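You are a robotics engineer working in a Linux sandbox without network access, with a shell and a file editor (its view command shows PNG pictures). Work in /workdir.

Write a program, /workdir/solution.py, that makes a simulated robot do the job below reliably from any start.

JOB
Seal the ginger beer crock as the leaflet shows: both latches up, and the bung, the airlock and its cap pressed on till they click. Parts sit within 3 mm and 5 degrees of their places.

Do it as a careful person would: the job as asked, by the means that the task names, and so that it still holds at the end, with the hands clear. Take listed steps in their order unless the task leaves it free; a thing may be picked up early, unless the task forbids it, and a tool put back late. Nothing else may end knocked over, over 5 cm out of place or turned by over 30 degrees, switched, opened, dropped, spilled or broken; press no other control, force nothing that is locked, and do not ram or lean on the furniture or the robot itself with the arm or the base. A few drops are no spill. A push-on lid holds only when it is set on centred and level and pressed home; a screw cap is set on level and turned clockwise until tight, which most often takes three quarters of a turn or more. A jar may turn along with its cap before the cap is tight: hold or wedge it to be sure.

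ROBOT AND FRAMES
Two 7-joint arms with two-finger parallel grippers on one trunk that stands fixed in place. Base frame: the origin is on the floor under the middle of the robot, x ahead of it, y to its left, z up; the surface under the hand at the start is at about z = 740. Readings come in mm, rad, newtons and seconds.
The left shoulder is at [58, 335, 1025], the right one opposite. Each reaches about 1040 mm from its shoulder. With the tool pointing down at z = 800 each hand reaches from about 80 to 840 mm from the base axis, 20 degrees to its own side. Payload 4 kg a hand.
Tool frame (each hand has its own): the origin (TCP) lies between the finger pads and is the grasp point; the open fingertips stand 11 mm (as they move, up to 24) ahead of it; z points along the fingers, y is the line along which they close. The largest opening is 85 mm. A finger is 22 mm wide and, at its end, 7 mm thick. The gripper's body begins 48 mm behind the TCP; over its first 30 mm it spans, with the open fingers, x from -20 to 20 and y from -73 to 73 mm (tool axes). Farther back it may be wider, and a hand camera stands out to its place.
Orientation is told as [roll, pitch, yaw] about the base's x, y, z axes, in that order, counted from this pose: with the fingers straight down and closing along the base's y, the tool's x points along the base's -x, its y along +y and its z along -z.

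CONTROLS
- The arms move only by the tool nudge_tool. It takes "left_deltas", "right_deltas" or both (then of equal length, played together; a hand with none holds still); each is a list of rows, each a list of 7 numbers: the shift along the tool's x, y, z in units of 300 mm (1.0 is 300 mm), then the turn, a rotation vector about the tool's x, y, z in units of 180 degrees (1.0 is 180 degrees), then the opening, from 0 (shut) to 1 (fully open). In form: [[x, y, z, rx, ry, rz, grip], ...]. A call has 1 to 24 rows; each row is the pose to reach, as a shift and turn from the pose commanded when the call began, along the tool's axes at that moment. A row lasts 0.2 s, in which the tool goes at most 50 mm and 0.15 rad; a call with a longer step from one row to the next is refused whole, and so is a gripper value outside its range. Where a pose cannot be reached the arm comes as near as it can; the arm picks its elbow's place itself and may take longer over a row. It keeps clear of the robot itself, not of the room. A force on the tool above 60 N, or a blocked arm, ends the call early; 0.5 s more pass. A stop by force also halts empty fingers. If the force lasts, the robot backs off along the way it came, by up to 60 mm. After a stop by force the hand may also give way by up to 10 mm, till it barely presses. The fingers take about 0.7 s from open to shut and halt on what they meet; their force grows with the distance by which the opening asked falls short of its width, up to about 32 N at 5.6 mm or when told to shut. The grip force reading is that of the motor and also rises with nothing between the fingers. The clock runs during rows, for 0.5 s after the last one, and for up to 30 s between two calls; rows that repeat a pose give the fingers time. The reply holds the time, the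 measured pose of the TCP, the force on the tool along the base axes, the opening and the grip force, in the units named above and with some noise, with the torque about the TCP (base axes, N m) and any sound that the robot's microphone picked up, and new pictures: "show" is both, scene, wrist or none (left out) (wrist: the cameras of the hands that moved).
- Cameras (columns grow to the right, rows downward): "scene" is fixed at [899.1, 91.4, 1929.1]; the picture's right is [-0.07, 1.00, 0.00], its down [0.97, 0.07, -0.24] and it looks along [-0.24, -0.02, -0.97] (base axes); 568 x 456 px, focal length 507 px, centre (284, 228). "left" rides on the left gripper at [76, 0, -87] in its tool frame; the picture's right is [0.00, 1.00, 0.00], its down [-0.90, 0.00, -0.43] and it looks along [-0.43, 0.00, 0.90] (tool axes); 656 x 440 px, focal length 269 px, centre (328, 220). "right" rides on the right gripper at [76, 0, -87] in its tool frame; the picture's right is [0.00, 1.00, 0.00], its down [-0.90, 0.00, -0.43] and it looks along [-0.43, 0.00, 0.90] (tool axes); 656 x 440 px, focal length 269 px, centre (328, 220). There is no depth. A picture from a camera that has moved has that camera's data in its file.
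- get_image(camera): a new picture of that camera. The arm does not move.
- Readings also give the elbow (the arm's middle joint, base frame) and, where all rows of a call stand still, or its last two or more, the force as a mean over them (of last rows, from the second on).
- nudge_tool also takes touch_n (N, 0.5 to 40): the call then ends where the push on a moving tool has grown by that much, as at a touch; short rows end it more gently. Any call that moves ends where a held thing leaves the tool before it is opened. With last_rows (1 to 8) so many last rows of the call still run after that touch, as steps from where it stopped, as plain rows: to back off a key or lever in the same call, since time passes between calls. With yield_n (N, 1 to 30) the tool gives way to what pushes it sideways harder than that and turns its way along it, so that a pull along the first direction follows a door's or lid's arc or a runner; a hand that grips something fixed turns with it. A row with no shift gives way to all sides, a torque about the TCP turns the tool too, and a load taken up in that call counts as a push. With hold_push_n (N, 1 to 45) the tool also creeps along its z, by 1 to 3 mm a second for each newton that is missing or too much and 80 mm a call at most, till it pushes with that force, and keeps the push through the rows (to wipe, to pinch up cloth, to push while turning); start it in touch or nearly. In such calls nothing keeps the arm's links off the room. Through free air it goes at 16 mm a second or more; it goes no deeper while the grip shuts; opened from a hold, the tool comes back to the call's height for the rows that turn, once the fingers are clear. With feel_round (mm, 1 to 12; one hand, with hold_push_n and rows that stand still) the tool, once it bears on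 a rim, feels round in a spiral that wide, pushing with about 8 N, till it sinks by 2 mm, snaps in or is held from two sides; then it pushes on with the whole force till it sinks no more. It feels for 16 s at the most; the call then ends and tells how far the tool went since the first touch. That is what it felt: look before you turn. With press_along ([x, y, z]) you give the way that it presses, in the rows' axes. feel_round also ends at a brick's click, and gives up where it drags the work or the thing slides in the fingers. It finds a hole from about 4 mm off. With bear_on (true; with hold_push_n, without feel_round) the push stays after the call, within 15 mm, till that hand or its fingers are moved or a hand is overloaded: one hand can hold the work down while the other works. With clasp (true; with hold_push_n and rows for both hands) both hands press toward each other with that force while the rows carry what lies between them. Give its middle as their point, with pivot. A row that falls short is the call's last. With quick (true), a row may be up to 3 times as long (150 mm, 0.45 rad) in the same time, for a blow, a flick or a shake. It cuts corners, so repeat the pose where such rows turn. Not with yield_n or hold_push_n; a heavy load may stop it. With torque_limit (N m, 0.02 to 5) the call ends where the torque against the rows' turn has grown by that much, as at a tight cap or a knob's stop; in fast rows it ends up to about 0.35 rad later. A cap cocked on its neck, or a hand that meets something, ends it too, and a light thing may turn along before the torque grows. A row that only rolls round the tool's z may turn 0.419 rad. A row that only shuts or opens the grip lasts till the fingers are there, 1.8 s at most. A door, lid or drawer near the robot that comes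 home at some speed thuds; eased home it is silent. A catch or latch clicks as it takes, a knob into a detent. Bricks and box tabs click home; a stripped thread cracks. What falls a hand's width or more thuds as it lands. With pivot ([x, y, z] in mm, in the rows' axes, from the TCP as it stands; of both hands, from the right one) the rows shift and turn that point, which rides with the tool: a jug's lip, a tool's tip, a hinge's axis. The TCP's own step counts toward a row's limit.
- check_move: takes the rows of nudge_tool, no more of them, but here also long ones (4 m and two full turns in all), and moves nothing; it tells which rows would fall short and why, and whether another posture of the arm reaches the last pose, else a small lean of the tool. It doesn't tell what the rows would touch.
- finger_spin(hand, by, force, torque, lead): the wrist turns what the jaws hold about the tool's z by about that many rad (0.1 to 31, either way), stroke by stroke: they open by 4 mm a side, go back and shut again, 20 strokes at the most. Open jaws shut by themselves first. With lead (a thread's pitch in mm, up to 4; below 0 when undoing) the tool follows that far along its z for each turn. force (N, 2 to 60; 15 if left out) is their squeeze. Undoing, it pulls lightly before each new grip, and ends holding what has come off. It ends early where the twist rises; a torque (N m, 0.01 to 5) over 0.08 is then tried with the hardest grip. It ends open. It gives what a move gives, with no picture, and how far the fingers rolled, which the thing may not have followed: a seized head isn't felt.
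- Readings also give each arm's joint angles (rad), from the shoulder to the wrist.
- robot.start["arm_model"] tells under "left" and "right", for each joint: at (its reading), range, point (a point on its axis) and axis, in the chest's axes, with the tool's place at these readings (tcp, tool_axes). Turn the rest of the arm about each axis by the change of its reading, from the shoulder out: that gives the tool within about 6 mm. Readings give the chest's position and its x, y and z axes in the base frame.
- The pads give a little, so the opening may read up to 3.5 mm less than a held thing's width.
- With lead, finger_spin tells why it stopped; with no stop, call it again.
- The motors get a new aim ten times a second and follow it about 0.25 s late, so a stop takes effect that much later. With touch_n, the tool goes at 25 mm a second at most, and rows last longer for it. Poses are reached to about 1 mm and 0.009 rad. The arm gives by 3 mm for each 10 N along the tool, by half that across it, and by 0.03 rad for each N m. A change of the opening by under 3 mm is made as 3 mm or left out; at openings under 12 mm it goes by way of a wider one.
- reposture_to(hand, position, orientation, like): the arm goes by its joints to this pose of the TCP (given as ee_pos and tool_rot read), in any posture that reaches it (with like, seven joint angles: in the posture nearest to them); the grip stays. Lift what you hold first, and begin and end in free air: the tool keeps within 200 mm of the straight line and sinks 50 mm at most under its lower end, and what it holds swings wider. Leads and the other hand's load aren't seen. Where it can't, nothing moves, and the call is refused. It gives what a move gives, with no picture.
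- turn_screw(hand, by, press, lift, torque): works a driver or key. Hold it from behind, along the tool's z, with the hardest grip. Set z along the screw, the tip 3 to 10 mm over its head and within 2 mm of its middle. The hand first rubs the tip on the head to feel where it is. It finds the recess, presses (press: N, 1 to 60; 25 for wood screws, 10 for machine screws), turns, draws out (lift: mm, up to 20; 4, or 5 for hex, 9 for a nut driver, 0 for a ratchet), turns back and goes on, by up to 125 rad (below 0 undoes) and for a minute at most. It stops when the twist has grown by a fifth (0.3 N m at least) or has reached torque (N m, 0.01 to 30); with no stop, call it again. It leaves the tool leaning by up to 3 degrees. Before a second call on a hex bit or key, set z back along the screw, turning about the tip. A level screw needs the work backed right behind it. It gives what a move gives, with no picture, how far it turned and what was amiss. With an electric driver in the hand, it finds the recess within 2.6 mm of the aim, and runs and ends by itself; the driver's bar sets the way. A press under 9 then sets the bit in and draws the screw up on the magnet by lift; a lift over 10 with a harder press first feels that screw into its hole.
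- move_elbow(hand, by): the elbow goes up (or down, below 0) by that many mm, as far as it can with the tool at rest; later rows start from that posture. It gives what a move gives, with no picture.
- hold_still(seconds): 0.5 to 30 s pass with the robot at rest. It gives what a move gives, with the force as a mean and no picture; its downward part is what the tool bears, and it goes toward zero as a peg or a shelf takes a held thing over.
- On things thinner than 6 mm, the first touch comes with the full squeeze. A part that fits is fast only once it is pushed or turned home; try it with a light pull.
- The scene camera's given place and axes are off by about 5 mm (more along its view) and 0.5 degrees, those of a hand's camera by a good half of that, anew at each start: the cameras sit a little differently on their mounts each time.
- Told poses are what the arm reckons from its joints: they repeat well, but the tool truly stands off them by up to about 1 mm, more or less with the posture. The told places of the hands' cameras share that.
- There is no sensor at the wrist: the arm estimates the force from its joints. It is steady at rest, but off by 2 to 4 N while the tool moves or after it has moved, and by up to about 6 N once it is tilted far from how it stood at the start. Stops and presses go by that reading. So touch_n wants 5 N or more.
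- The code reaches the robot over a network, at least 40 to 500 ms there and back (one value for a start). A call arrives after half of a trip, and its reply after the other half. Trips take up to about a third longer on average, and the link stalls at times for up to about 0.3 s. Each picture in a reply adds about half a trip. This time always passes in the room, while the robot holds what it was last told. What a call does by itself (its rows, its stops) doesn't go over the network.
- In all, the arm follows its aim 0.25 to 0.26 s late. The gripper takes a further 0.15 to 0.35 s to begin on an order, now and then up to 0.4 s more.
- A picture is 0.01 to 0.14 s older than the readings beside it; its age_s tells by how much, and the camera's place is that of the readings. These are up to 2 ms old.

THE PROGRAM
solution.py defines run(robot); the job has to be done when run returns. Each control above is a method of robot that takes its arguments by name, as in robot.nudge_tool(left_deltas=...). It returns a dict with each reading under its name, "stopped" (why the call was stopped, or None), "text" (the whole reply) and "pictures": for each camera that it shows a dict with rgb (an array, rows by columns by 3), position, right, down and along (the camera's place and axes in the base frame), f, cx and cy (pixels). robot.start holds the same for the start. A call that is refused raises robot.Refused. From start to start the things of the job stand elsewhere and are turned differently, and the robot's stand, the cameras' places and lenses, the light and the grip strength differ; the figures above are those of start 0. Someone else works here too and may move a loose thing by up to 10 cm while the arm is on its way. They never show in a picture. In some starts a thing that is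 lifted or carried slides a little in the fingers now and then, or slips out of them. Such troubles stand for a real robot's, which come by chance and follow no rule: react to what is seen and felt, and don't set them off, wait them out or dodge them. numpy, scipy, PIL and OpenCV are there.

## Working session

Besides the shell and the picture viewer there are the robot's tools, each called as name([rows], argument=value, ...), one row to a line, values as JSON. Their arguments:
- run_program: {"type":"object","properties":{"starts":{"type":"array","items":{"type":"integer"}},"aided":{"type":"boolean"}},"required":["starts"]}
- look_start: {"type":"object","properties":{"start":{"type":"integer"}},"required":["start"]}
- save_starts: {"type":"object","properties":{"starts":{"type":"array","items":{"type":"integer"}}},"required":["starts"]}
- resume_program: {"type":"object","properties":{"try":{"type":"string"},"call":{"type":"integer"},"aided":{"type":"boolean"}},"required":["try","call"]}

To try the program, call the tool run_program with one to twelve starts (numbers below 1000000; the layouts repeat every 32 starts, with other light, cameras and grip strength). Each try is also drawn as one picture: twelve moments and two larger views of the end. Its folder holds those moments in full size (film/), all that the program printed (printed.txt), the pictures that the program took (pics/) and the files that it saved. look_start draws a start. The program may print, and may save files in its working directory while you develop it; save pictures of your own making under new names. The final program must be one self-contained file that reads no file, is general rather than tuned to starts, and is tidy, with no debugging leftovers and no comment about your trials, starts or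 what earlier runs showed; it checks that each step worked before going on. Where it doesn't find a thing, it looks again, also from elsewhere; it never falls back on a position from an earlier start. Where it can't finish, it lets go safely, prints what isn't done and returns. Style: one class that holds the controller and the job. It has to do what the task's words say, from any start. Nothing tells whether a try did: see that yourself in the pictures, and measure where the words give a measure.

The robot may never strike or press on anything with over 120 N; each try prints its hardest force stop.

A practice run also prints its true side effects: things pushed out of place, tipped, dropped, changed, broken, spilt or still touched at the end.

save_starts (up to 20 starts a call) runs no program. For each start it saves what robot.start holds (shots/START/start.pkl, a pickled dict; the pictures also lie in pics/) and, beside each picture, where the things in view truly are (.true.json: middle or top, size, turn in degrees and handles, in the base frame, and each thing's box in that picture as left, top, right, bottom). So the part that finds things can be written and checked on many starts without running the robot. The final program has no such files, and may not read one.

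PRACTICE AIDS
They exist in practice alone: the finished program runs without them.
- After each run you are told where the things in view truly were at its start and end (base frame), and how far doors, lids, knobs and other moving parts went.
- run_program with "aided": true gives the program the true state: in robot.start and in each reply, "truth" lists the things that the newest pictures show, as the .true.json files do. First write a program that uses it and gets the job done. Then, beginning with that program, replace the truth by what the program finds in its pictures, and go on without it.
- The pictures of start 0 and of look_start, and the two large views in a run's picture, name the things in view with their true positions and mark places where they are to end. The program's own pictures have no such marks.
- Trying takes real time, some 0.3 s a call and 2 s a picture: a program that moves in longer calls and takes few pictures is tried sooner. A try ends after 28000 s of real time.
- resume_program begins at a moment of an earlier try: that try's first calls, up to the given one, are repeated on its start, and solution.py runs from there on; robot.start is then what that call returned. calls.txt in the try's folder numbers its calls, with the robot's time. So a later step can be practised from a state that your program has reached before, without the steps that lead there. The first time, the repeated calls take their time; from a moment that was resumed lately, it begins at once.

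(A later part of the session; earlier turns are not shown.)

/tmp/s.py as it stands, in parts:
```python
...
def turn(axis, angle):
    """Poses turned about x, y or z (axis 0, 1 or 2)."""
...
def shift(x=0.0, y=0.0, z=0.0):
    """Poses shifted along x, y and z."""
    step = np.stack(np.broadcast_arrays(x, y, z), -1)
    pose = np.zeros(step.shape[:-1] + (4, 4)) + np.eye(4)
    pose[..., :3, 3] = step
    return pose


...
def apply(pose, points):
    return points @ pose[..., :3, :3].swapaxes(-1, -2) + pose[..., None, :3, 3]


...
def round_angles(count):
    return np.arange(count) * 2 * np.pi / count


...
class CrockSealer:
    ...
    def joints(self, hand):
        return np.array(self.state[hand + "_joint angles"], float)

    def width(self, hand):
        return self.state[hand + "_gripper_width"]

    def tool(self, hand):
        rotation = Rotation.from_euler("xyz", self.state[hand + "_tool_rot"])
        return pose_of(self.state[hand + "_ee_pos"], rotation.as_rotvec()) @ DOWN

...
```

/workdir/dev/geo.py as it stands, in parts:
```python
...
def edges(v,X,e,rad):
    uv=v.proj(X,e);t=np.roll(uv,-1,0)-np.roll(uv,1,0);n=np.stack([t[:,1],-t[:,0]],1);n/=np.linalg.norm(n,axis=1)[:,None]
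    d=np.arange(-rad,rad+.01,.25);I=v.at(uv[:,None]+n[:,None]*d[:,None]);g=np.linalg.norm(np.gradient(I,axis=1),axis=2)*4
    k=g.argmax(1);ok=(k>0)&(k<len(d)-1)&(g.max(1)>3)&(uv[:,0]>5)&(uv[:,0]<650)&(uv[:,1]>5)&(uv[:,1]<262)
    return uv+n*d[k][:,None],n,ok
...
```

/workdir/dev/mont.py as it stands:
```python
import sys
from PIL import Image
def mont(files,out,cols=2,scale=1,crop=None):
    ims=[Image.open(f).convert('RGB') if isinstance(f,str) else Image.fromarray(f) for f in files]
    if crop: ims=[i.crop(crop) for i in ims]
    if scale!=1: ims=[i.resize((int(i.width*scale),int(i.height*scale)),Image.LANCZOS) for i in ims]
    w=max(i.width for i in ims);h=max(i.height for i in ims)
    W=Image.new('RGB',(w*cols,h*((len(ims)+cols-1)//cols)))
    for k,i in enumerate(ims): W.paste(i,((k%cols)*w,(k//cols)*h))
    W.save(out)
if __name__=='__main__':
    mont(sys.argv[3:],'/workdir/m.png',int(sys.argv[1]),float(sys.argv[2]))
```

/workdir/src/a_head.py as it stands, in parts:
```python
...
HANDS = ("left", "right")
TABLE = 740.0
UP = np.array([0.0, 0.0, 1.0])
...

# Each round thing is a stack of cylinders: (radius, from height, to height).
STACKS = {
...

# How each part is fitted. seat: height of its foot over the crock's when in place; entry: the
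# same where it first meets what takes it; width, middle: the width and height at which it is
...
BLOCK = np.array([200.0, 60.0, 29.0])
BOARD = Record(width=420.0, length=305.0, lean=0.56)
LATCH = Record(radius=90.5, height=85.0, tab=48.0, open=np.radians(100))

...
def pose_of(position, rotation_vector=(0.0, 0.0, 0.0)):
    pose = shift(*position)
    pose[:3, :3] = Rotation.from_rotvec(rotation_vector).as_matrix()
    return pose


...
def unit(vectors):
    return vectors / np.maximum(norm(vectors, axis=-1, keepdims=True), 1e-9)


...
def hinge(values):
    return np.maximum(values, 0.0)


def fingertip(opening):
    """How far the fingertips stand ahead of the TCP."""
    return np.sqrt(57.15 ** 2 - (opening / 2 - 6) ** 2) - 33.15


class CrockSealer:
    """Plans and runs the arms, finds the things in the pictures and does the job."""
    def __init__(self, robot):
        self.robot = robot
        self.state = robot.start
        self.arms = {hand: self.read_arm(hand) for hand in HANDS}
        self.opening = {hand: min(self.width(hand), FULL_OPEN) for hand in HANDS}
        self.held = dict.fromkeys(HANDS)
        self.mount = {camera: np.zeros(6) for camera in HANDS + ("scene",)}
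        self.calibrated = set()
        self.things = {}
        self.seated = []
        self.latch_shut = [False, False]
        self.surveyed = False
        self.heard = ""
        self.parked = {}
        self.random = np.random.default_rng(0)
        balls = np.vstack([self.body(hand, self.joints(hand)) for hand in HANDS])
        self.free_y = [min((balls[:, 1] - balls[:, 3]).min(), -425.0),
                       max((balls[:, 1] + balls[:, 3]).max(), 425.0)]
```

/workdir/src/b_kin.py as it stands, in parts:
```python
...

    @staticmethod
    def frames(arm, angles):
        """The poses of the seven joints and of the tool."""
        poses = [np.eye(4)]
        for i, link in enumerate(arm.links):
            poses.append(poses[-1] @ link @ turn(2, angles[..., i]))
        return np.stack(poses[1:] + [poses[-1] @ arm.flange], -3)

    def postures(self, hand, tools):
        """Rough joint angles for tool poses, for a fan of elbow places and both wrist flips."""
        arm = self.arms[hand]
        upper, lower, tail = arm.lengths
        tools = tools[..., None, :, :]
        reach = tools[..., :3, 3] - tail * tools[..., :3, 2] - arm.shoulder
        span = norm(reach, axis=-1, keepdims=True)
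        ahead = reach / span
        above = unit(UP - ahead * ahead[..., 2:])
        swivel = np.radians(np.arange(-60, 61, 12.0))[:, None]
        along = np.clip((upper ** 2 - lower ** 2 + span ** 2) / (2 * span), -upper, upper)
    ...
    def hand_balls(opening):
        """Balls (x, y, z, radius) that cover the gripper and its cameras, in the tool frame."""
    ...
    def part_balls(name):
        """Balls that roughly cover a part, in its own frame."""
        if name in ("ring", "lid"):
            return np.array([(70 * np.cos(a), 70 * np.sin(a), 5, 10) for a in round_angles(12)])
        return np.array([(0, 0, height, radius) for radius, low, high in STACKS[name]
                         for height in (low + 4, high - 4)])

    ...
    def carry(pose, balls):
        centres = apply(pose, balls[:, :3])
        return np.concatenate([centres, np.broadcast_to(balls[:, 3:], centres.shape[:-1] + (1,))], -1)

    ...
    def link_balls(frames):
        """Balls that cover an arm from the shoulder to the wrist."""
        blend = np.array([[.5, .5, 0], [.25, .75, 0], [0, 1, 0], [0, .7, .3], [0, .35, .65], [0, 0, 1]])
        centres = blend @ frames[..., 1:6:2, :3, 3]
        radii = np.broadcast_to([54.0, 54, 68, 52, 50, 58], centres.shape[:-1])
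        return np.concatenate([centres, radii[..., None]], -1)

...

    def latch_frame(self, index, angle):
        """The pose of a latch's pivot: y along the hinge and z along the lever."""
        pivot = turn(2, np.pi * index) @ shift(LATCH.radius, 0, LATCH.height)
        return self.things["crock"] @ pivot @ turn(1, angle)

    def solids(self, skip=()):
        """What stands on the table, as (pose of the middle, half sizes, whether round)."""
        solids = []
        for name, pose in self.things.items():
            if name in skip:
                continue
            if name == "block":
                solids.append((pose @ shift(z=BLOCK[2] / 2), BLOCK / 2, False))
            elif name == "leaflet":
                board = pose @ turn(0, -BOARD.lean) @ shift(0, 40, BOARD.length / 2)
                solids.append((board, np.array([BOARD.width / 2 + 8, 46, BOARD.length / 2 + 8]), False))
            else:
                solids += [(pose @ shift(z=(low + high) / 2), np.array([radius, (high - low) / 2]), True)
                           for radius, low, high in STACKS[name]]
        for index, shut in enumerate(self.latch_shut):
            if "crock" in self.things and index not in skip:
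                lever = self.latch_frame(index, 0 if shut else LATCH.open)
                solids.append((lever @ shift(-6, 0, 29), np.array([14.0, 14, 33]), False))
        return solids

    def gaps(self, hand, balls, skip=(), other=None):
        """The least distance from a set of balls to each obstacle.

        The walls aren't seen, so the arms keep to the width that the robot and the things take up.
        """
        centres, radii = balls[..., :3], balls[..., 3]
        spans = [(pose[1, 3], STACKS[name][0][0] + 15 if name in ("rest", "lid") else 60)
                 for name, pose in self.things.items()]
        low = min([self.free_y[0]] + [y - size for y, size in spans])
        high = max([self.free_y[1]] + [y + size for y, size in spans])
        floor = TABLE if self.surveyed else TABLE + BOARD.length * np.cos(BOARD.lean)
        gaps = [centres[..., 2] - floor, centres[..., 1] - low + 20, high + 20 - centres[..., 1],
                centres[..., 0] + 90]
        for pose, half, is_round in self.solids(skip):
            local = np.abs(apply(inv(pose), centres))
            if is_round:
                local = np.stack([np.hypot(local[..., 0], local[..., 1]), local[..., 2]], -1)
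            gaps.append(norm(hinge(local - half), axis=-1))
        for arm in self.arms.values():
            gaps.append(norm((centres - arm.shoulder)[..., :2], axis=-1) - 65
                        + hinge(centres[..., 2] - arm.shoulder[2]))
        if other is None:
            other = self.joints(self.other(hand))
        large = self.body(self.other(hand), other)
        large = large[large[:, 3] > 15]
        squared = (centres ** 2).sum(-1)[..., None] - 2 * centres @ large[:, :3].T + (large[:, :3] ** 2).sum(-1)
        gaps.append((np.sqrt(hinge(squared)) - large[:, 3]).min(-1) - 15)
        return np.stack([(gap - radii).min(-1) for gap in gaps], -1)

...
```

run_program(starts=[56,57,58,59,60,61,62,63], aided=true)

```text
start 56: the program ran to its end; ended at 25 s after 11 calls; force stops 0; side effects: none; picture: runs/014_start56/film.png
truly, at the start (base frame, mm): stoneware crock middle [613.0, -69.0, 799.0], turned 72.0 degrees; sealing ring middle [790.0, -504.0, 756.0], turned -86.0 degrees; crock lid middle [586.0, 165.0, 757.0], turned -174.0 degrees; airlock float middle [618.0, -265.0, 787.0], turned -108.0 degrees; rubber bung middle [571.0, -249.0, 783.0], turned -108.0 degrees; airlock middle [832.0, -224.0, 757.0], turned -144.0 degrees; airlock cap middle [661.0, -279.0, 776.0], turned -108.0 degrees; left crock latch middle [574.0, -187.0, 821.0], turned to 100.0 degrees (shut 0.0, open 100.0); right crock latch middle [652.0, 50.0, 821.0], turned to 100.0 degrees (shut 0.0, open 100.0); wooden parts block middle [642.0, -273.0, 754.0], turned -108.0 degrees
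truly, at the end (base frame, mm): stoneware crock middle [613.0, -69.0, 799.0], turned 72.0 degrees; sealing ring middle [790.0, -504.0, 756.0], turned -86.0 degrees; crock lid middle [586.0, 165.0, 757.0], turned -174.0 degrees; airlock float middle [618.0, -265.0, 787.0], turned -108.0 degrees; rubber bung middle [571.0, -249.0, 783.0], turned -108.0 degrees; airlock middle [832.0, -224.0, 757.0], turned -144.0 degrees; airlock cap middle [661.0, -279.0, 776.0], turned -108.0 degrees; left crock latch middle [574.0, -187.0, 821.0], turned to 100.0 degrees (shut 0.0, open 100.0)
truly, parts that move: left crock latch turns from 0 (shut) to 100 (open) degrees: 100 at the start, 100 to 100 on the way, 100 at the end; right crock latch turns from 0 (shut) to 100 (open) degrees: 100 at the start, 100 to 100 on the way, 100 at the end
t 24.7

start 57: the program ran to its end; ended at 26 s after 11 calls; force stops 0; side effects: none; picture: runs/014_start57/film.png
truly, at the start (base frame, mm): stoneware crock middle [652.0, -90.0, 799.0], turned 169.0 degrees; sealing ring middle [699.0, -455.0, 756.0], turned -75.0 degrees; crock lid middle [636.0, 245.0, 757.0], turned 66.0 degrees; airlock float middle [671.0, -256.0, 787.0], turned -87.0 degrees; rubber bung middle [621.0, -258.0, 783.0], turned -87.0 degrees; airlock middle [827.0, -83.0, 757.0], turned -103.0 degrees; airlock cap middle [716.0, -254.0, 776.0], turned -87.0 degrees; right crock latch middle [530.0, -67.0, 821.0], turned to 100.0 degrees (shut 0.0, open 100.0); wooden parts block middle [696.0, -255.0, 754.0], turned -87.0 degrees; left crock latch middle [775.0, -113.0, 821.0], turned to 100.0 degrees (shut 0.0, open 100.0); wooden cross rest middle [699.0, -455.0, 746.0], turned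 -75.0 degrees
truly, at the end (base frame, mm): stoneware crock middle [652.0, -90.0, 799.0], turned 169.0 degrees; sealing ring middle [699.0, -455.0, 756.0], turned -75.0 degrees; crock lid middle [636.0, 245.0, 757.0], turned 66.0 degrees; airlock float middle [671.0, -256.0, 787.0], turned -87.0 degrees; rubber bung middle [621.0, -258.0, 783.0], turned -87.0 degrees; airlock middle [827.0, -83.0, 757.0], turned -103.0 degrees; airlock cap middle [716.0, -254.0, 776.0], turned -87.0 degrees; right crock latch middle [530.0, -67.0, 821.0], turned to 100.0 degrees (shut 0.0, open 100.0)
truly, parts that move: right crock latch turns from 0 (shut) to 100 (open) degrees: 100 at the start, 100 to 100 on the way, 100 at the end; left crock latch turns from 0 (shut) to 100 (open) degrees: 100 at the start, 100 to 100 on the way, 100 at the end
t 25.6

start 58: the program ran to its end; ended at 26 s after 12 calls; force stops 0; side effects: none; picture: runs/014_start58/film.png
truly, at the start (base frame, mm): stoneware crock middle [563.0, -21.0, 799.0], turned 62.0 degrees; sealing ring middle [615.0, -402.0, 756.0], turned -81.0 degrees; crock lid middle [473.0, 306.0, 757.0], turned 8.0 degrees; airlock float middle [695.0, -220.0, 787.0], turned -88.0 degrees; rubber bung middle [645.0, -222.0, 783.0], turned -88.0 degrees; airlock middle [771.0, -324.0, 757.0], turned -99.0 degrees; airlock cap middle [740.0, -219.0, 776.0], turned -88.0 degrees; left crock latch middle [505.0, -131.0, 821.0], turned to 100.0 degrees (shut 0.0, open 100.0); right crock latch middle [621.0, 90.0, 821.0], turned to 100.0 degrees (shut 0.0, open 100.0); wooden parts block middle [720.0, -219.0, 754.0], turned -88.0 degrees; wooden cross rest middle [615.0, -402.0, 746.0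], turned -81.0 degrees; leaflet middle [838.0, 61.0, 873.0], turned -79.0 degrees
truly, at the end (base frame, mm): stoneware crock middle [563.0, -21.0, 799.0], turned 62.0 degrees; sealing ring middle [615.0, -402.0, 756.0], turned -81.0 degrees; crock lid middle [473.0, 306.0, 757.0], turned 8.0 degrees; airlock float middle [695.0, -220.0, 787.0], turned -88.0 degrees; rubber bung middle [645.0, -222.0, 783.0], turned -88.0 degrees; airlock middle [771.0, -324.0, 757.0], turned -99.0 degrees; airlock cap middle [740.0, -219.0, 776.0], turned -88.0 degrees; left crock latch middle [505.0, -131.0, 821.0], turned to 100.0 degrees (shut 0.0, open 100.0); right crock latch middle [621.0, 90.0, 821.0], turned to 100.0 degrees (shut 0.0, open 100.0)
truly, parts that move: left crock latch turns from 0 (shut) to 100 (open) degrees: 100 at the start, 100 to 100 on the way, 100 at the end; right crock latch turns from 0 (shut) to 100 (open) degrees: 100 at the start, 100 to 100 on the way, 100 at the end
t 25.6

start 59: the program ran to its end; ended at 24 s after 12 calls; force stops 0; side effects: none; picture: runs/014_start59/film.png
truly, at the start (base frame, mm): stoneware crock middle [650.0, -111.0, 799.0], turned -24.0 degrees; sealing ring middle [802.0, -524.0, 756.0], turned -119.0 degrees; crock lid middle [738.0, 202.0, 757.0], turned 87.0 degrees; airlock float middle [584.0, -311.0, 787.0], turned -95.0 degrees; rubber bung middle [534.0, -306.0, 783.0], turned -95.0 degrees; airlock middle [546.0, -480.0, 757.0], turned 49.0 degrees; airlock cap middle [628.0, -314.0, 776.0], turned -95.0 degrees; left crock latch middle [536.0, -61.0, 821.0], turned to 100.0 degrees (shut 0.0, open 100.0); wooden parts block middle [608.0, -313.0, 754.0],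 turned -95.0 degrees; right crock latch middle [764.0, -161.0, 821.0], turned to 100.0 degrees (shut 0.0, open 100.0)
truly, at the end (base frame, mm): stoneware crock middle [650.0, -111.0, 799.0], turned -24.0 degrees; sealing ring middle [802.0, -524.0, 756.0], turned -119.0 degrees; crock lid middle [738.0, 202.0, 757.0], turned 87.0 degrees; airlock float middle [584.0, -311.0, 787.0], turned -95.0 degrees; rubber bung middle [534.0, -306.0, 783.0], turned -95.0 degrees; airlock middle [546.0, -480.0, 757.0], turned 49.0 degrees; airlock cap middle [628.0, -314.0, 776.0], turned -95.0 degrees; left crock latch middle [536.0, -61.0, 821.0], turned to 100.0 degrees (shut 0.0, open 100.0); wooden parts block middle [608.0, -313.0, 754.0], turned -95.0 degrees
truly, parts that move: left crock latch turns from 0 (shut) to 100 (open) degrees: 100 at the start, 100 to 100 on the way, 100 at the end; right crock latch turns from 0 (shut) to 100 (open) degrees: 100 at the start, 100 to 100 on the way, 100 at the end
t 24.2

start 60: the program ran to its end; ended at 24 s after 11 calls; force stops 0; side effects: none; picture: runs/014_start60/film.png
truly, at the start (base frame, mm): stoneware crock middle [581.0, -111.0, 799.0], turned -69.0 degrees; sealing ring middle [613.0, -482.0, 756.0], turned -105.0 degrees; crock lid middle [632.0, 172.0, 757.0], turned 110.0 degrees; airlock float middle [498.0, -305.0, 787.0], turned -102.0 degrees; rubber bung middle [449.0, -295.0, 783.0], turned -102.0 degrees; airlock middle [776.0, -472.0, 757.0], turned -170.0 degrees; airlock cap middle [542.0, -314.0, 776.0], turned -102.0 degrees; left crock latch middle [535.0, 5.0, 821.0], turned to 100.0 degrees (shut 0.0, open 100.0); right crock latch middle [626.0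, -227.0, 821.0], turned to 100.0 degrees (shut 0.0, open 100.0); wooden parts block middle [523.0, -310.0, 754.0], turned -102.0 degrees; wooden cross rest middle [613.0, -482.0, 746.0], turned -105.0 degrees; leaflet middle [857.0, -61.0, 873.0], turned -93.0 degrees
truly, at the end (base frame, mm): stoneware crock middle [581.0, -111.0, 799.0], turned -69.0 degrees; sealing ring middle [613.0, -482.0, 756.0], turned -105.0 degrees; crock lid middle [632.0, 172.0, 757.0], turned 110.0 degrees; airlock float middle [498.0, -305.0, 787.0], turned -102.0 degrees; rubber bung middle [449.0, -295.0, 783.0], turned -102.0 degrees; airlock middle [776.0, -472.0, 757.0], turned -170.0 degrees; wooden parts block middle [523.0, -310.0, 754.0], turned -102.0 degrees; right crock latch middle [626.0, -227.0, 821.0], turned to 100.0 degrees (shut 0.0, open 100.0); left crock latch middle [535.0, 5.0, 821.0], turned to 100.0 degrees (shut 0.0, open 100.0)
truly, parts that move: left crock latch turns from 0 (shut) to 100 (open) degrees: 100 at the start, 100 to 100 on the way, 100 at the end; right crock latch turns from 0 (shut) to 100 (open) degrees: 100 at the start, 100 to 100 on the way, 100 at the end
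t 24.1

start 61: the program ran to its end; ended at 27 s after 11 calls; force stops 0; side effects: none; picture: runs/014_start61/film.png
truly, at the start (base frame, mm): stoneware crock middle [609.0, -94.0, 799.0], turned 39.0 degrees; sealing ring middle [710.0, -539.0, 756.0], turned -66.0 degrees; crock lid middle [758.0, 186.0, 757.0], turned 78.0 degrees; airlock float middle [711.0, -341.0, 787.0], turned -81.0 degrees; rubber bung middle [662.0, -349.0, 783.0], turned -81.0 degrees; airlock middle [989.0, -408.0, 757.0], turned -17.0 degrees; airlock cap middle [756.0, -334.0, 776.0], turned -81.0 degrees; left crock latch middle [512.0, -172.0, 821.0], turned to 100.0 degrees (shut 0.0, open 100.0); right crock latch middle [706.0, -15.0, 821.0], turned to 100.0 degrees (shut 0.0, open 100.0); wooden cross rest middle [710.0, -539.0, 746.0], turned -66.0 degrees; wooden parts block middle [736.0, -337.0, 754.0], turned -81.0 degrees
truly, at the end (base frame, mm): stoneware crock middle [609.0, -94.0, 799.0], turned 39.0 degrees; sealing ring middle [710.0, -539.0, 756.0], turned -66.0 degrees; crock lid middle [758.0, 186.0, 757.0], turned 78.0 degrees; airlock float middle [711.0, -341.0, 787.0], turned -81.0 degrees; rubber bung middle [662.0, -349.0, 783.0], turned -81.0 degrees; airlock middle [989.0, -408.0, 757.0], turned -17.0 degrees; airlock cap middle [756.0, -334.0, 776.0], turned -81.0 degrees; left crock latch middle [512.0, -172.0, 821.0], turned to 100.0 degrees (shut 0.0, open 100.0)
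truly, parts that move: left crock latch turns from 0 (shut) to 100 (open) degrees: 100 at the start, 100 to 100 on the way, 100 at the end; right crock latch turns from 0 (shut) to 100 (open) degrees: 100 at the start, 100 to 100 on the way, 100 at the end
t 25.8

start 62: the program ran to its end; ended at 29 s after 11 calls; force stops 0; side effects: none; picture: runs/014_start62/film.png
truly, at the start (base frame, mm): stoneware crock middle [617.0, 21.0, 799.0], turned 123.0 degrees; sealing ring middle [695.0, -344.0, 756.0], turned -88.0 degrees; crock lid middle [732.0, 312.0, 757.0], turned 25.0 degrees; airlock float middle [768.0, -166.0, 787.0], turned -92.0 degrees; rubber bung middle [718.0, -165.0, 783.0], turned -92.0 degrees; airlock middle [815.0, 62.0, 757.0], turned 76.0 degrees; airlock cap middle [813.0, -168.0, 776.0], turned -92.0 degrees; right crock latch middle [548.0, 125.0, 821.0], turned to 100.0 degrees (shut 0.0, open 100.0); left crock latch middle [686.0, -83.0, 821.0], turned to 100.0 degrees (shut 0.0, open 100.0)
truly, at the end (base frame, mm): stoneware crock middle [617.0, 21.0, 799.0], turned 123.0 degrees; sealing ring middle [695.0, -344.0, 756.0], turned -88.0 degrees; crock lid middle [732.0, 312.0, 757.0], turned 25.0 degrees; airlock float middle [768.0, -166.0, 787.0], turned -92.0 degrees; rubber bung middle [718.0, -165.0, 783.0], turned -92.0 degrees; airlock middle [815.0, 62.0, 757.0], turned 76.0 degrees; airlock cap middle [813.0, -168.0, 776.0], turned -92.0 degrees; right crock latch middle [548.0, 125.0, 821.0], turned to 100.0 degrees (shut 0.0, open 100.0)
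truly, parts that move: right crock latch turns from 0 (shut) to 100 (open) degrees: 100 at the start, 100 to 100 on the way, 100 at the end; left crock latch turns from 0 (shut) to 100 (open) degrees: 100 at the start, 100 to 100 on the way, 100 at the end
t 27.2

start 63: the program ran to its end; ended at 26 s after 11 calls; force stops 0; side effects: none; picture: runs/014_start63/film.png
truly, at the start (base frame, mm): stoneware crock middle [567.0, -64.0, 799.0], turned -121.0 degrees; sealing ring middle [613.0, -445.0, 756.0], turned -84.0 degrees; crock lid middle [688.0, 247.0, 757.0], turned 58.0 degrees; airlock float middle [657.0, -286.0, 787.0], turned -88.0 degrees; rubber bung middle [607.0, -287.0, 783.0], turned -88.0 degrees; airlock middle [784.0, -7.0, 757.0], turned 5.0 degrees; airlock cap middle [702.0, -284.0, 776.0], turned -88.0 degrees; left crock latch middle [631.0, 43.0, 821.0], turned to 100.0 degrees (shut 0.0, open 100.0); right crock latch middle [503.0, -171.0, 821.0], turned to 100.0 degrees (shut 0.0, open 100.0)
truly, at the end (base frame, mm): stoneware crock middle [567.0, -64.0, 799.0], turned -121.0 degrees; sealing ring middle [613.0, -445.0, 756.0], turned -84.0 degrees; crock lid middle [688.0, 247.0, 757.0], turned 58.0 degrees; airlock float middle [657.0, -286.0, 787.0], turned -88.0 degrees; rubber bung middle [607.0, -287.0, 783.0], turned -88.0 degrees; airlock middle [784.0, -7.0, 757.0], turned 5.0 degrees; airlock cap middle [702.0, -284.0, 776.0], turned -88.0 degrees; right crock latch middle [503.0, -171.0, 821.0], turned to 100.0 degrees (shut 0.0, open 100.0)
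truly, parts that move: left crock latch turns from 0 (shut) to 100 (open) degrees: 100 at the start, 100 to 100 on the way, 100 at the end; right crock latch turns from 0 (shut) to 100 (open) degrees: 100 at the start, 100 to 100 on the way, 100 at the end
t 25.5
```

```bash
cd /workdir; python3 - <<'E'
import pickle,sys,glob
sys.path.insert(0,'dev')
from mont import mont
ims=[]
for st in (32,36,60,61):
    S=pickle.load(open(glob.glob(f'runs/01[234]_start{st}')[0]+'/shots.pkl','rb'))
    ims+=[s['pic']['rgb'] for s in S if s['tag']!='start']
mont(ims,'m.png',5,.6)
E
```

```text
(no output)
```

View /workdir/m.png

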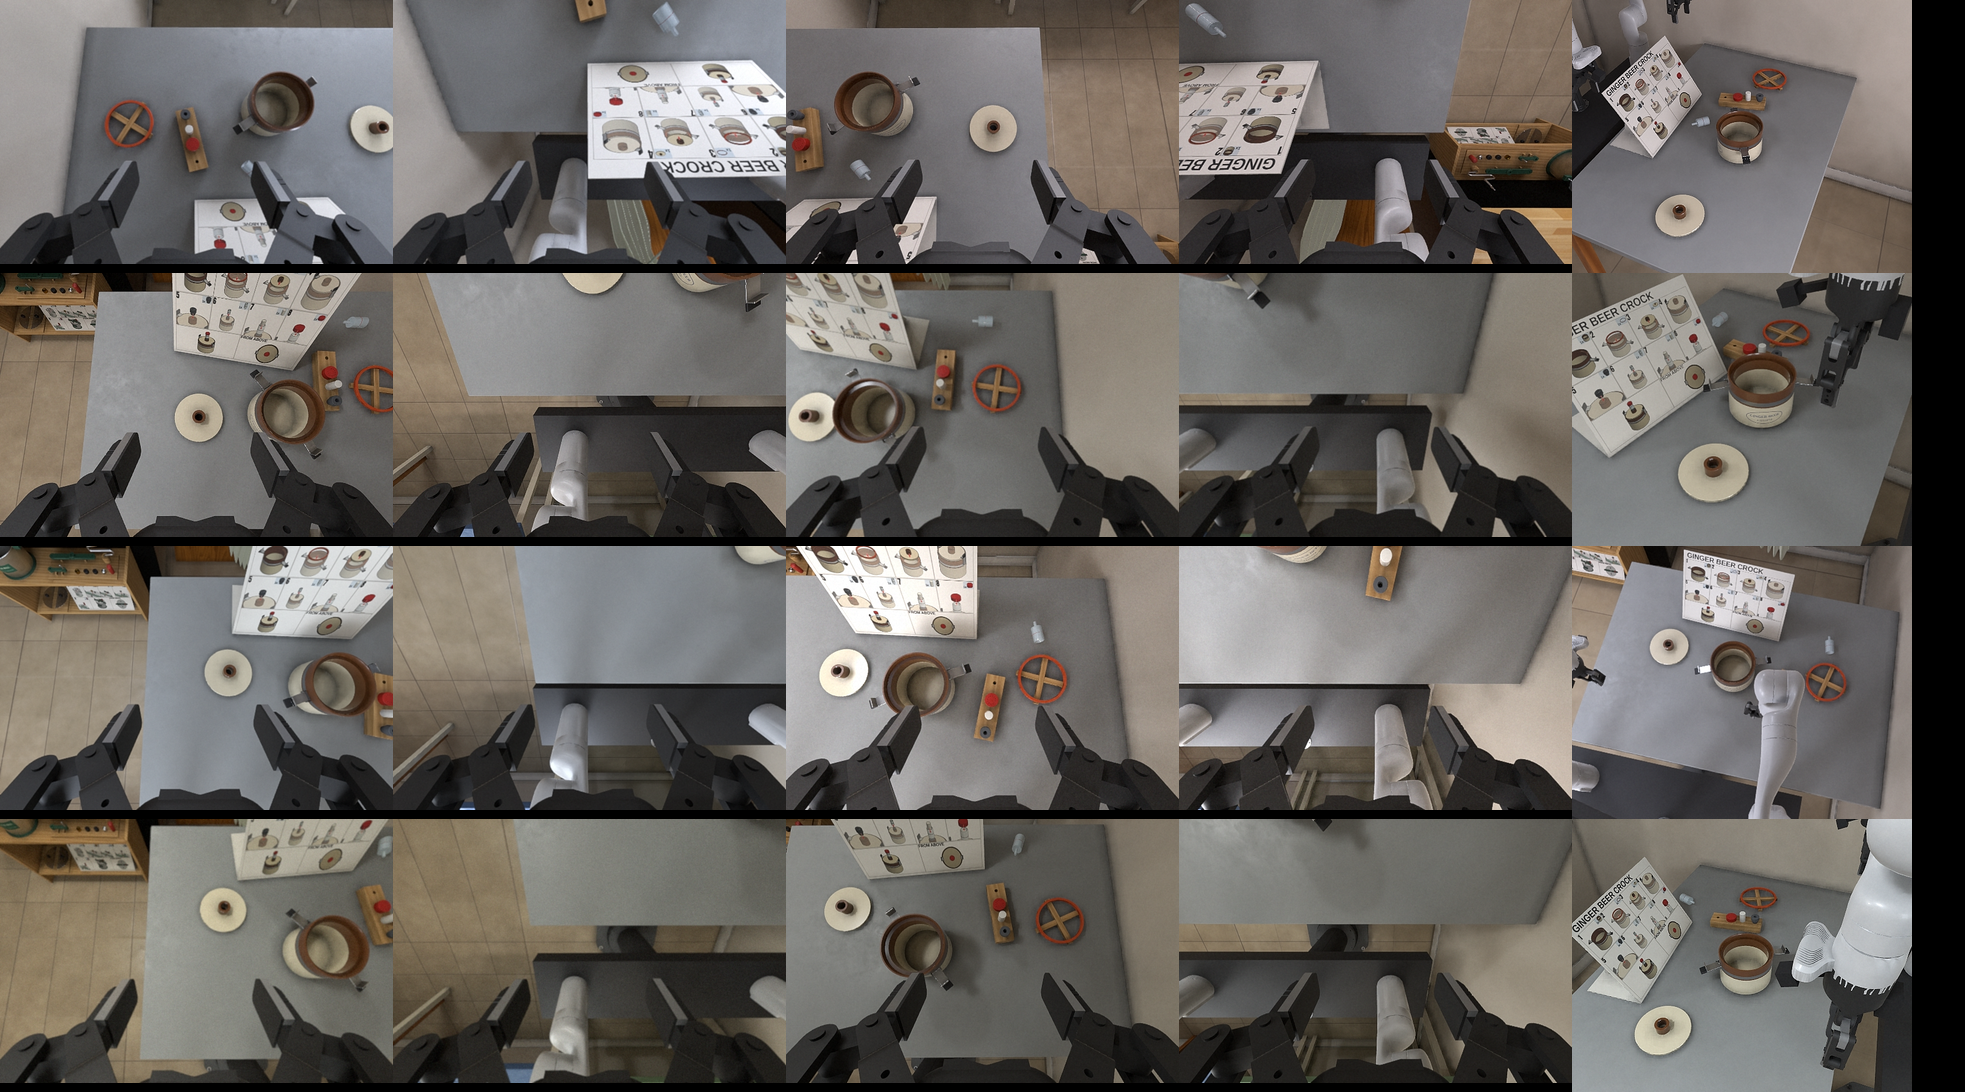

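```bash
cd /workdir && cat > dev/data.py <<'E'
import pickle,glob,numpy as np,sys
sys.path.insert(0,'/workdir/dev'); sys.path.insert(0,'/workdir')
from mont import mont
import importlib.util
def load_sol(parts='abcdef'):
    src=''.join(open(f).read() for f in sorted(glob.glob('/workdir/src/*.py')) if f.split('/')[-1][0] in parts)
    open('/tmp/sol.py','w').write(src)
    sp=importlib.util.spec_from_file_location('sol','/tmp/sol.py'); m=importlib.util.module_from_spec(sp); sp.loader.exec_module(m); return m
NAMES={'stoneware crock':'crock','sealing ring':'ring','crock lid':'lid','rubber bung':'bung','airlock':'airlock','airlock float':'float','airlock cap':'cap','wooden parts block':'block','leaflet':'leaflet','wooden cross rest':'rest'}
def survey(st):
    d=glob.glob(f'/workdir/runs/01[234]_start{st}')[0]
    S=pickle.load(open(d+'/shots.pkl','rb')); start=pickle.load(open(d+'/start.pkl','rb'))
    return start,S
def poses(m,T):
    P={}
    for n,k in NAMES.items():
        t=T.get(n)
        if not t: continue
        c=np.array(t['centre'],float); y=np.radians(t['yaw']); z=t['foot_top_z'][0]
        if k=='leaflet': P[k]=m.shift(c[0],c[1],740)@m.turn(2,y)@m.shift(y=-96)
        elif k=='block': P[k]=m.shift(c[0],c[1],z)@m.turn(2,y+np.pi/2)
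        elif k=='airlock' and t['tilt']>45: P[k]=m.shift(c[0],c[1],757.5)@m.turn(2,y)@m.turn(1,np.pi/2)@m.shift(z=-36)
        else: P[k]=m.shift(c[0],c[1],z)@m.turn(2,y)
    if 'block' not in P and 'float' in P: P['block']=P['float']@m.turn(2,np.pi/2)@m.shift(25,0,-29)
    if 'rest' not in P and 'ring' in P: P['rest']=P['ring']@m.shift(z=-12)
    return P
E
cat > t8.py <<'E'
from dev.data import *
import cv2
m=load_sol('abc')
np.set_printoptions(precision=2,suppress=True,linewidth=160)
def circ(r,z,n=16): a=m.round_angles(n); return np.c_[r*np.cos(a),r*np.sin(a),z+0*a]
mats={'ring':('ring',circ(75.7,8)),'rim':('crock',circ(83,117.7)),'crockin':('crock',circ(74,104)),'lid':('lid',circ(55,10)),'neck':('lid',circ(17,34)),'block':('block',np.array([[x,y,29.] for x in(-90,50,90) for y in(-22,22)])),'cap':('cap',circ(9,15)),'float':('float',circ(5,37)),'bung':('bung',circ(11,28)),'airlock':('airlock',np.array([[0,y,z] for y in(-8,8) for z in(32,38,58,62)],float)),'table':('lid',circ(110,0)),'paper':('leaflet',None)}
D={k:[] for k in mats}
for st in range(32,64):
    start,S=survey(st); P=poses(m,S[0]['T'])
    for s in S:
        if s['tag']!='out': continue
        p=s['pic']; R=np.array([p['right'],p['down'],p['along']]); rgb=cv2.GaussianBlur(p['rgb'].astype(np.float32),(0,0),.8)+8
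        def at(X):
            d=(X-p['position'])@R.T; uv=np.round(d[:,:2]/d[:,2:]*p['f']+[p['cx']-.5,p['cy']-.5]).astype(int)
            ok=(uv[:,0]>0)&(uv[:,0]<655)&(uv[:,1]>0)&(uv[:,1]<260); return rgb[uv[ok,1],uv[ok,0]]
        g=np.array([[x,y,740] for x in range(350,950,20) for y in range(-400,400,20)]); tb=np.median(at(g),0)
        for k,(n,X) in mats.items():
            if n not in P: continue
            if k=='paper': X=m.apply(m.turn(0,-.56),np.array([[u,0,v] for u in(-180,-30,30,180) for v in (20,60)],float))
            c=at(m.apply(P[n],X))
            if len(c)==len(X):
                L=np.log(c/tb); D[k].append(np.median(np.c_[L[:,0]-L[:,1],L[:,2]-L[:,1],L.mean(1)],0))
for k,v in D.items():
    v=np.array(v); print(f'{k:8}',len(v),*[np.percentile(v[:,i],[0,10,50,90,100]) for i in range(3)])
E
python3 t8.py
```

```text
ring     29 [0.5  0.54 0.68 0.75 0.79] [-0.45 -0.42 -0.33 -0.23 -0.21] [-0.72 -0.66 -0.42 -0.34 -0.24]
rim      29 [0.08 0.14 0.24 0.32 0.38] [-0.31 -0.26 -0.19 -0.08 -0.03] [-0.69 -0.68 -0.51 -0.26 -0.09]
crockin  32 [0.09 0.12 0.28 0.35 0.37] [-0.36 -0.31 -0.23 -0.1  -0.01] [-1.06 -0.95 -0.74 -0.4  -0.13]
lid      45 [-0.06 -0.03  0.01  0.04  0.05] [-0.12 -0.11 -0.08 -0.06 -0.01] [0.27 0.36 0.48 0.61 0.66]
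neck     53 [0.   0.08 0.2  0.31 0.35] [-0.29 -0.25 -0.16 -0.06  0.  ] [-0.62 -0.57 -0.31  0.12  0.5 ]
block    47 [0.13 0.16 0.2  0.25 0.29] [-0.39 -0.38 -0.34 -0.26 -0.2 ] [-0.53 -0.35 -0.17 -0.05  0.01]
cap      61 [0.85 1.07 1.14 1.19 1.25] [-0.15 -0.12 -0.1  -0.06  0.01] [-0.96 -0.82 -0.65 -0.5  -0.16]
float    55 [-0.07 -0.04 -0.01  0.02  0.03] [-0.04 -0.03 -0.01  0.01  0.04] [-0.2   0.27  0.44  0.58  0.67]
bung     49 [-0.09 -0.06 -0.04 -0.    0.05] [-0.02  0.02  0.05  0.08  0.1 ] [-0.72 -0.61 -0.44 -0.34 -0.23]
airlock  49 [-0.14 -0.11 -0.08 -0.05 -0.04] [0.02 0.03 0.05 0.08 0.1 ] [-0.26  0.05  0.25  0.38  0.46]
table    17 [-0.08 -0.07 -0.05 -0.01 -0.01] [0.01 0.01 0.03 0.06 0.06] [0.05 0.09 0.19 0.32 0.34]
paper    8 [-0.06 -0.04 -0.    0.02  0.02] [-0.04 -0.03 -0.02  0.01  0.03] [0.33 0.35 0.43 0.53 0.59]
```

```bash
cd /workdir && python3 - <<'E'
p='src/a_head.py'; s=open(p).read()
a=s.index('# Each round thing'); b=s.index('# How each part is fitted')
s=s[:a]+'''# Each round thing is a stack of tubes: (radius, bore, from height, to height).
STACKS = {
    "crock": [(86.0, 71.2, 0.0, 104.0), (86.0, 81.0, 104.0, 117.7)],
    "ring": [(79.5, 72.0, 0.0, 8.0)],
    "lid": [(79.5, 0.0, 0.0, 10.0), (21.0, 0.0, 10.0, 34.0)],
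    "bung": [(11.5, 0.0, 0.0, 14.0), (16.0, 0.0, 14.0, 28.0)],
    "airlock": [(5.0, 0.0, 0.0, 22.0), (17.5, 0.0, 22.0, 72.0)],
    "float": [(11.5, 0.0, 0.0, 37.0)],
    "cap": [(21.0, 0.0, 0.0, 15.0)],
    "rest": [(98.0, 0.0, 0.0, 12.0)],
}

# The circles that show on each: (radius, height, facing). One that faces up (1) or down (-1)
# shows only against what lies behind it; one with 0 is a change of colour.
CIRCLES = {
    "crock": [(86.0, 117.4, 1), (71.2, 74.0, 0)],
    "ring": [(79.5, 8.0, 1), (79.5, 0.0, -1), (72.0, 8.0, -1), (72.0, 0.0, 1)],
    "lid": [(79.5, 9.3, 0), (21.0, 33.3, 1), (21.0, 10.0, 0)],
    "bung": [(15.7, 28.0, 1), (5.0, 28.0, 0), (16.0, 14.0, -1), (11.3, 0.0, -1)],
    "airlock": [(17.5, 72.0, 1), (17.5, 22.0, -1), (5.0, 0.0, -1), (17.6, 47.0, 0)],
    "float": [(11.5, 36.5, 1), (11.5, 0.0, -1)],
    "cap": [(21.0, 14.5, 1), (21.0, 0.0, -1)],
}

# Colours against the table's, as (log red/green, log blue/green, log brightness): mean and spread.
COLOURS = {
    "crock": ((0.26, -0.21, -0.6), (0.11, 0.11, 0.4)),
    "ring": ((0.66, -0.33, -0.42), (0.17, 0.13, 0.35)),
    "lid": ((0.01, -0.09, 0.48), (0.07, 0.07, 0.22)),
    "block": ((0.2, -0.33, -0.15), (0.08, 0.09, 0.3)),
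    "bung": ((-0.04, 0.05, -0.55), (0.08, 0.08, 0.25)),
    "airlock": ((-0.07, 0.05, 0.27), (0.06, 0.05, 0.16)),
    "float": ((0.0, -0.02, 0.45), (0.07, 0.06, 0.25)),
    "cap": ((1.08, -0.1, -0.62), (0.22, 0.12, 0.4)),
    "leaflet": ((0.0, -0.02, 0.5), (0.08, 0.08, 0.27)),
}

'''+s[b:]
open(p,'w').write(s)
p='src/b_kin.py'; s=open(p).read()
s=s.replace("for radius, low, high in STACKS[name]\n                         for height","for radius, _, low, high in STACKS[name]\n                         for height")
a=s.index('    def solids('); b=s.index('    def gaps(')
s=s[:a]+'''    @staticmethod
    def shape(name, pose):
        """A thing's solids: (pose of the middle, half sizes, bore). A box has no bore."""
        if name == "block":
            return [(pose @ shift(z=BLOCK[2] / 2), BLOCK / 2, None)]
        if name == "leaflet":
            board = pose @ turn(0, -BOARD.lean) @ shift(0, 40, BOARD.length / 2)
            return [(board, np.array([BOARD.width / 2 + 8, 46, BOARD.length / 2 + 8]), None)]
        if name in LATCHES:
            return [(pose @ shift(-6, 0, 29), np.array([14.0, 14, 33]), None)]
        return [(pose @ shift(z=(low + high) / 2), np.array([radius, (high - low) / 2]), bore)
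                for radius, bore, low, high in STACKS[name]]

    def solids(self, skip=()):
        poses = dict(self.things, **{name: self.latch_pose(name, angle) for name, angle in self.latches.items()})
        return [solid for name, pose in poses.items() if name not in skip for solid in self.shape(name, pose)]

'''+s[b:]
s=s.replace('''    def latch_frame(self, index, angle):''','''    def latch_pose(self, name, angle):''').replace("np.pi * index","np.pi * LATCHES.index(name)")
s=s.replace("for pose, half, is_round in self.solids(skip):","for pose, half, bore in self.solids(skip):").replace("            if is_round:","            if bore is not None:")
open(p,'w').write(s)
p='src/a_head.py'; s=open(p).read()
s=s.replace("self.latch_shut = [False, False]","self.latches = {}").replace('LATCH = Record','LATCHES = ("first latch", "second latch")\nLATCH = Record')
open(p,'w').write(s)
E
cat > src/d_vis.py <<'E'
    # ------------------------------------------------------------------ pictures

    def look(self, camera):
        return self.prepare(camera, self.robot.get_image(camera=camera)["pictures"][camera])

    def prepare(self, camera, picture):
        """A view: the camera, colours against the table's, edge directions and what the robot hides."""
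        axes = Rotation.from_matrix(np.transpose([picture[key] for key in ("right", "down", "along")]))
        logs = np.log(cv2.GaussianBlur(np.asarray(picture["rgb"], np.float32), (0, 0), 0.8) + 10)
        view = Record(camera=camera, told=pose_of(picture["position"], axes.as_rotvec()), f=picture["f"],
                      centre=np.array([picture["cx"], picture["cy"]]) - 0.5, logs=logs)
        view.carried = {held.name: self.tool(hand) @ held.pose for hand, held in self.held.items() if held}
        view.free = self.unhidden(view)

        across, down = (cv2.Sobel(logs, -1, *order, scale=1 / 8) for order in ((1, 0), (0, 1)))
        energy = (across ** 2 + down ** 2).sum(-1)
        energy += 5 * np.median(energy) + 0.025 ** 2
        view.edges = np.dstack([(across ** 2 - down ** 2).sum(-1) / energy, 2 * (across * down).sum(-1) / energy])
        view.edges *= view.free[..., None]

        view.colour = logs @ np.float32([[1, 0, 1 / 3], [-1, -1, 1 / 3], [0, 1, 1 / 3]])
        spots = self.project(view, self.table_grid(15.0, TABLE)[8:-8, 8:-8].reshape(-1, 3))
        table = self.sample(view.colour, spots[self.sample(view.free, spots) > 0.9])
        if len(table) < 30:
            table = view.colour[view.free > 0]
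        greyness = norm(table[:, :2] - np.median(table[:, :2], 0), axis=1)
        view.colour -= np.median(table[greyness <= np.median(greyness)], 0)
        return view

    def unhidden(self, view):
        """One where the view is clear of the robot, else zero."""
        free = np.ones(view.logs.shape[:2], np.float32)
        for hand in HANDS:
            if hand == view.camera:
                half, tip = self.width(hand) / 2, fingertip(self.width(hand))
                finger = [(11.5, half - 1, half + 9, tip + 1), (11.5, half - 1, half + 9, tip - 38)]
                links = [(14, half - 1, half + 27, tip - 34), (21, 5 + half / 2, 75, tip - 78),
                         (21, half - 1, half + 27, tip - 55)]
                palm = [(31, 0, 45, -66), (31, 0, 45, -80), (-30, 0, 45, -62)]
                for piece, side in itertools.product((finger, links, palm), (1, -1)):
                    corners = np.array([(sign * x, side * y, z) for x, *ys, z in piece for y in ys for sign in (1, -1)])
                    spots = self.project(view, apply(self.tool(hand), corners))
                    cv2.fillConvexPoly(free, cv2.convexHull(spots.round().astype(np.int32)), 0)
                balls = self.link_balls(self.frames(self.arms[hand], self.joints(hand)))[:3]
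            else:
                frames = self.frames(self.arms[hand], self.joints(hand))
                balls = np.vstack([self.link_balls(frames), self.carry(frames[7], self.hand_balls(self.width(hand)))])
            depths = apply(inv(view.told), balls[:, :3])[:, 2]
            for spot, radius, depth in zip(self.project(view, balls[:, :3]), balls[:, 3], depths):
                if depth > 2 * radius:
                    cv2.circle(free, spot.round().astype(int).tolist(), int(1.25 * view.f * radius / depth), 0, -1)
        free[:2] = free[-2:] = free[:, :2] = free[:, -2:] = 0
        return cv2.erode(free, np.ones((3, 3)))

    def eye(self, view):
        return view.told @ pose_of(*self.mount[view.camera].reshape(2, 3))

    def project(self, view, points):
        to_camera = inv(self.eye(view))
        local = points @ to_camera[:3, :3].T + to_camera[:3, 3]
        return (view.centre + view.f * local[..., :2] / np.maximum(local[..., 2:], 1.0)).clip(-9000, 9000)

    @staticmethod
    def sample(image, spots):
        """Values of an image at pixel places; zero outside it."""
        count = spots[..., 0].size
        flat = np.resize(spots.astype(np.float32), (count // 1024 + 1, 1024, 2))
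        values = cv2.remap(image, flat, None, cv2.INTER_LINEAR).reshape((-1,) + image.shape[2:])
        return values[:count].reshape(spots.shape[:-1] + image.shape[2:])

    @staticmethod
    def table_grid(pitch, height):
        """Points over all of the table that the arms can reach."""
        return np.stack(np.meshgrid(np.arange(200, 1130, pitch), np.arange(-720, 721, pitch), height,
                                    indexing="ij"), -1)[:, :, 0]

    @staticmethod
    def likeness(name, colours):
        mean, spread = np.float32(COLOURS[name])
        return np.exp(-0.25 * (((colours - mean) / spread) ** 2).sum(-1))

    @staticmethod
    def blocked(points, eye, solids):
        """Which points the solids hide from an eye."""
        hidden = np.zeros(len(points), bool)
        for pose, half, bore in solids:
            start = apply(inv(pose), points)
            ray = apply(inv(pose), eye[None]) - start + 1e-9
            flat = slice(0 if bore is None else -1, None)
            cuts = (np.multiply.outer([[-1], [1]], half[flat] - 0.8) - start[:, flat]) / ray[:, flat]
            enter, leave = hinge(cuts.min(0).max(1)), np.minimum(cuts.max(0).min(1), 1)
            inside = enter < leave
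            if bore is not None:
                start, ray = start[:, :2], ray[:, :2]
                nearest = np.clip(-(start * ray).sum(1) / (ray ** 2).sum(1), enter, leave)
                radii = norm(start + np.array([nearest, enter, leave])[..., None] * ray, axis=-1)
                inside &= (radii[0] < half[0] - 0.8) & (radii.max(0) > bore + 0.8 * (bore > 0))
            hidden |= inside
        return hidden

    @staticmethod
    def contour(name, eye):
        """Points on a thing's edges and the steps between them, for an eye in the thing's frame."""
        points, steps, lines = [], [], []
        if name in CIRCLES:
            for radius, height, facing in CIRCLES[name]:
                angles = round_angles(int(radius) + 16)
                outward = np.stack([np.cos(angles), np.sin(angles), 0 * angles], 1)
                rim = radius * outward + height * UP
                shows = ((eye - rim) * outward).sum(1) * facing * (eye[2] - height) <= 0
                points.append(rim[shows])
                steps.append(np.cross(UP, outward[shows]) * radius * angles[1])
            for radius, _, low, high in STACKS[name]:
                if norm(eye[:2]) > radius:
                    for side in (1, -1):
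                        angle = np.arctan2(eye[1], eye[0]) + side * np.arccos(radius / norm(eye[:2]))
                        lines.append([(radius * np.cos(angle), radius * np.sin(angle), z) for z in (low, high)])
        elif name in LATCHES:
            corners = [(0, -13, 12), (0, -13, 60), (0, 13, 60), (0, 13, 12)]
            lines = zip(corners, corners[1:])
        else:
            corners = np.array([(-1, -1, 0), (1, -1, 0), (1, 1, 0), (-1, 1, 0), (-1, -1, 0)]) / 2
            if name == "block":
                corners = (corners + UP) * BLOCK
            else:
                corners = apply(turn(0, np.pi / 2 - BOARD.lean), (corners + [0, 0.5, 0]) * [BOARD.width, BOARD.length, 0])
            lines = zip(corners, corners[1:])
        for a, b in lines:
            step = np.subtract(b, a)
            count = int(np.sqrt(norm(step)) * 1.6) + 1
            points.append(a + np.outer(np.arange(count) + 0.5, step / count))
            steps.append(np.tile(step / count, (count, 1)))
        return np.vstack(points), np.vstack(steps)

    def outline(self, name, pose, view):
        """The edges of a thing that a view should show: points, normals and lengths in the picture."""
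        eye = self.eye(view)[:3, 3]
        points, steps = self.contour(name, apply(inv(pose), eye[None])[0])
        points, steps = apply(pose, points), steps @ pose[:3, :3].T
        spots = self.project(view, points)
        along = self.project(view, points + steps / 2) - self.project(view, points - steps / 2)
        solids = self.solids(skip=(name,)) + [
            solid for other, carried in view.carried.items() if other != name for solid in self.shape(other, carried)]
        own = self.blocked(points, eye, self.shape(name, pose) if name in CIRCLES else [])
        shown = ~own & ~self.blocked(points, eye, solids) & (self.sample(view.free, spots) > 0.9)
        return Record(points=points[shown], normals=unit(along[shown]) @ [[0, -1], [1, 0]],
                      lengths=norm(along[shown], axis=1), share=shown.sum() / max((~own).sum(), 1))

    def match(self, name, poses, view, offsets):
        """How well the view's edges bear out each pose, shifted by each offset: from 0 to 1."""
        scores, shares = [], []
        for pose in poses:
            outline = self.outline(name, pose, view)
            x, y = outline.normals.T
            wanted = np.stack([x * x - y * y, 2 * x * y], 1) * outline.lengths[:, None]
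            found = self.sample(view.edges, self.project(view, outline.points + offsets[:, None]))
            scores.append(np.einsum("opc,pc->o", found, wanted) / (outline.lengths.sum() + 15))
            shares.append(outline.share)
        return np.array(scores), np.array(shares)

    def trace(self, name, pose, view, reach):
        """Pair a thing's edge points with the sharpest edges within so many pixels of them."""
        outline = self.outline(name, pose, view)
        span = np.arange(-reach - 0.5, reach + 0.51, 0.25)
        spots = self.project(view, outline.points)[:, None] + span[:, None] * outline.normals[:, None]
        profile = self.sample(view.logs, spots)
        slope = norm(profile[:, 4:] - profile[:, :-4], axis=-1)
        peak = np.zeros(slope.shape, bool)
        peak[:, 1:-1] = (slope[:, 1:-1] >= slope[:, :-2]) & (slope[:, 1:-1] >= slope[:, 2:])
        best = (peak * np.sqrt(slope) * np.exp(-(span[2:-2] / reach) ** 2)).argmax(1)
        rows = np.arange(len(best))
        sharpness = slope[rows, best] * peak[rows, best]
        weights = np.sqrt(np.minimum(outline.lengths / 4, 1)) * sharpness ** 2 / (sharpness ** 2 + 0.05 ** 2)
        return Record(view=view, points=apply(inv(pose), outline.points), spots=spots[rows, best + 2],
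                      normals=outline.normals * weights[:, None])

    def misfit(self, traces, pose):
        """How far, in weighted pixels, the traced edges lie from those of a pose."""
        return np.concatenate([((self.project(trace.view, apply(pose, trace.points)) - trace.spots)
                                * trace.normals).sum(1) for trace in traces])

    def fit(self, name, pose, views, frame, slack):
        """Fit a pose to the edges. slack: how far it may shift along and turn about the frame's axes."""
        slack = np.array(slack, float)
        free, values = np.flatnonzero(slack), np.zeros(np.count_nonzero(slack))

        def moved(values):
            change = np.zeros(6)
            change[free] = values * slack[free]
            return frame @ pose_of(change[:3], change[3:]) @ inv(frame) @ pose

        for reach in (3.0, 2.0, 1.5):
            traces = [self.trace(name, moved(values), view, reach) for view in views]
            values = least_squares(lambda v: np.append(self.misfit(traces, moved(v)), 0.5 * v), values,
                                   loss="soft_l1", f_scale=0.4, max_nfev=8).x
        return moved(values)

E
cat > dev/vt.py <<'E'
from dev.data import *
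import cv2
np.set_printoptions(precision=2,suppress=True,linewidth=160)
class Rb: pass
def make(m,start):
    r=Rb(); r.start=start; return m.CrockSealer(r)
def mkview(s,shot):
    s.state=shot['rep']; v=s.prepare(shot['cam'],shot['pic']); v.rgb=shot['pic']['rgb']; v.tag=shot['tag']; return v
def draw(s,v,items,k=1,mask=True,col=(0,255,0)):
    im=cv2.resize(np.ascontiguousarray(v.rgb),None,fx=k,fy=k,interpolation=cv2.INTER_CUBIC)
    if mask:
        f=cv2.resize(v.free,None,fx=k,fy=k,interpolation=cv2.INTER_NEAREST); e=(cv2.dilate(f,np.ones((3,3)))!=f); im[e]=(255,0,255)
    for n,p in items:
        o=s.outline(n,p,v)
        for u in (s.project(v,o.points)+.5)*k-.5: cv2.circle(im,(int(round(u[0]*16)),int(round(u[1]*16))),16 if k>1 else 8,col,-1,cv2.LINE_AA,4)
    return im
E
cat > t8.py <<'E'
from dev.vt import *
m=load_sol()
ims=[]
start,S=survey(60); P=poses(m,S[0]['T']); s=make(m,start); s.things=P; s.latches={n:m.LATCH.open for n in m.LATCHES}
for i in (5,7):
    v=mkview(s,S[i]); ims.append(draw(s,v,[(n,p) for n,p in P.items() if n!='rest']+[(n,s.latch_pose(n,m.LATCH.open)) for n in m.LATCHES]))
L=lambda r:pickle.load(open(glob.glob(f'runs/{r}*')[0]+'/shots.pkl','rb'))
start=pickle.load(open('shots/19/start.pkl','rb'))
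for r,i in [('006',4),('008',6),('011',10),('007',6)]:
    s=make(m,start); v=mkview(s,L(r)[i]); ims.append(draw(s,v,[]))
mont(ims,'m.png',2,1.2)
E
python3 t8.py
```

```text
(no output)
```

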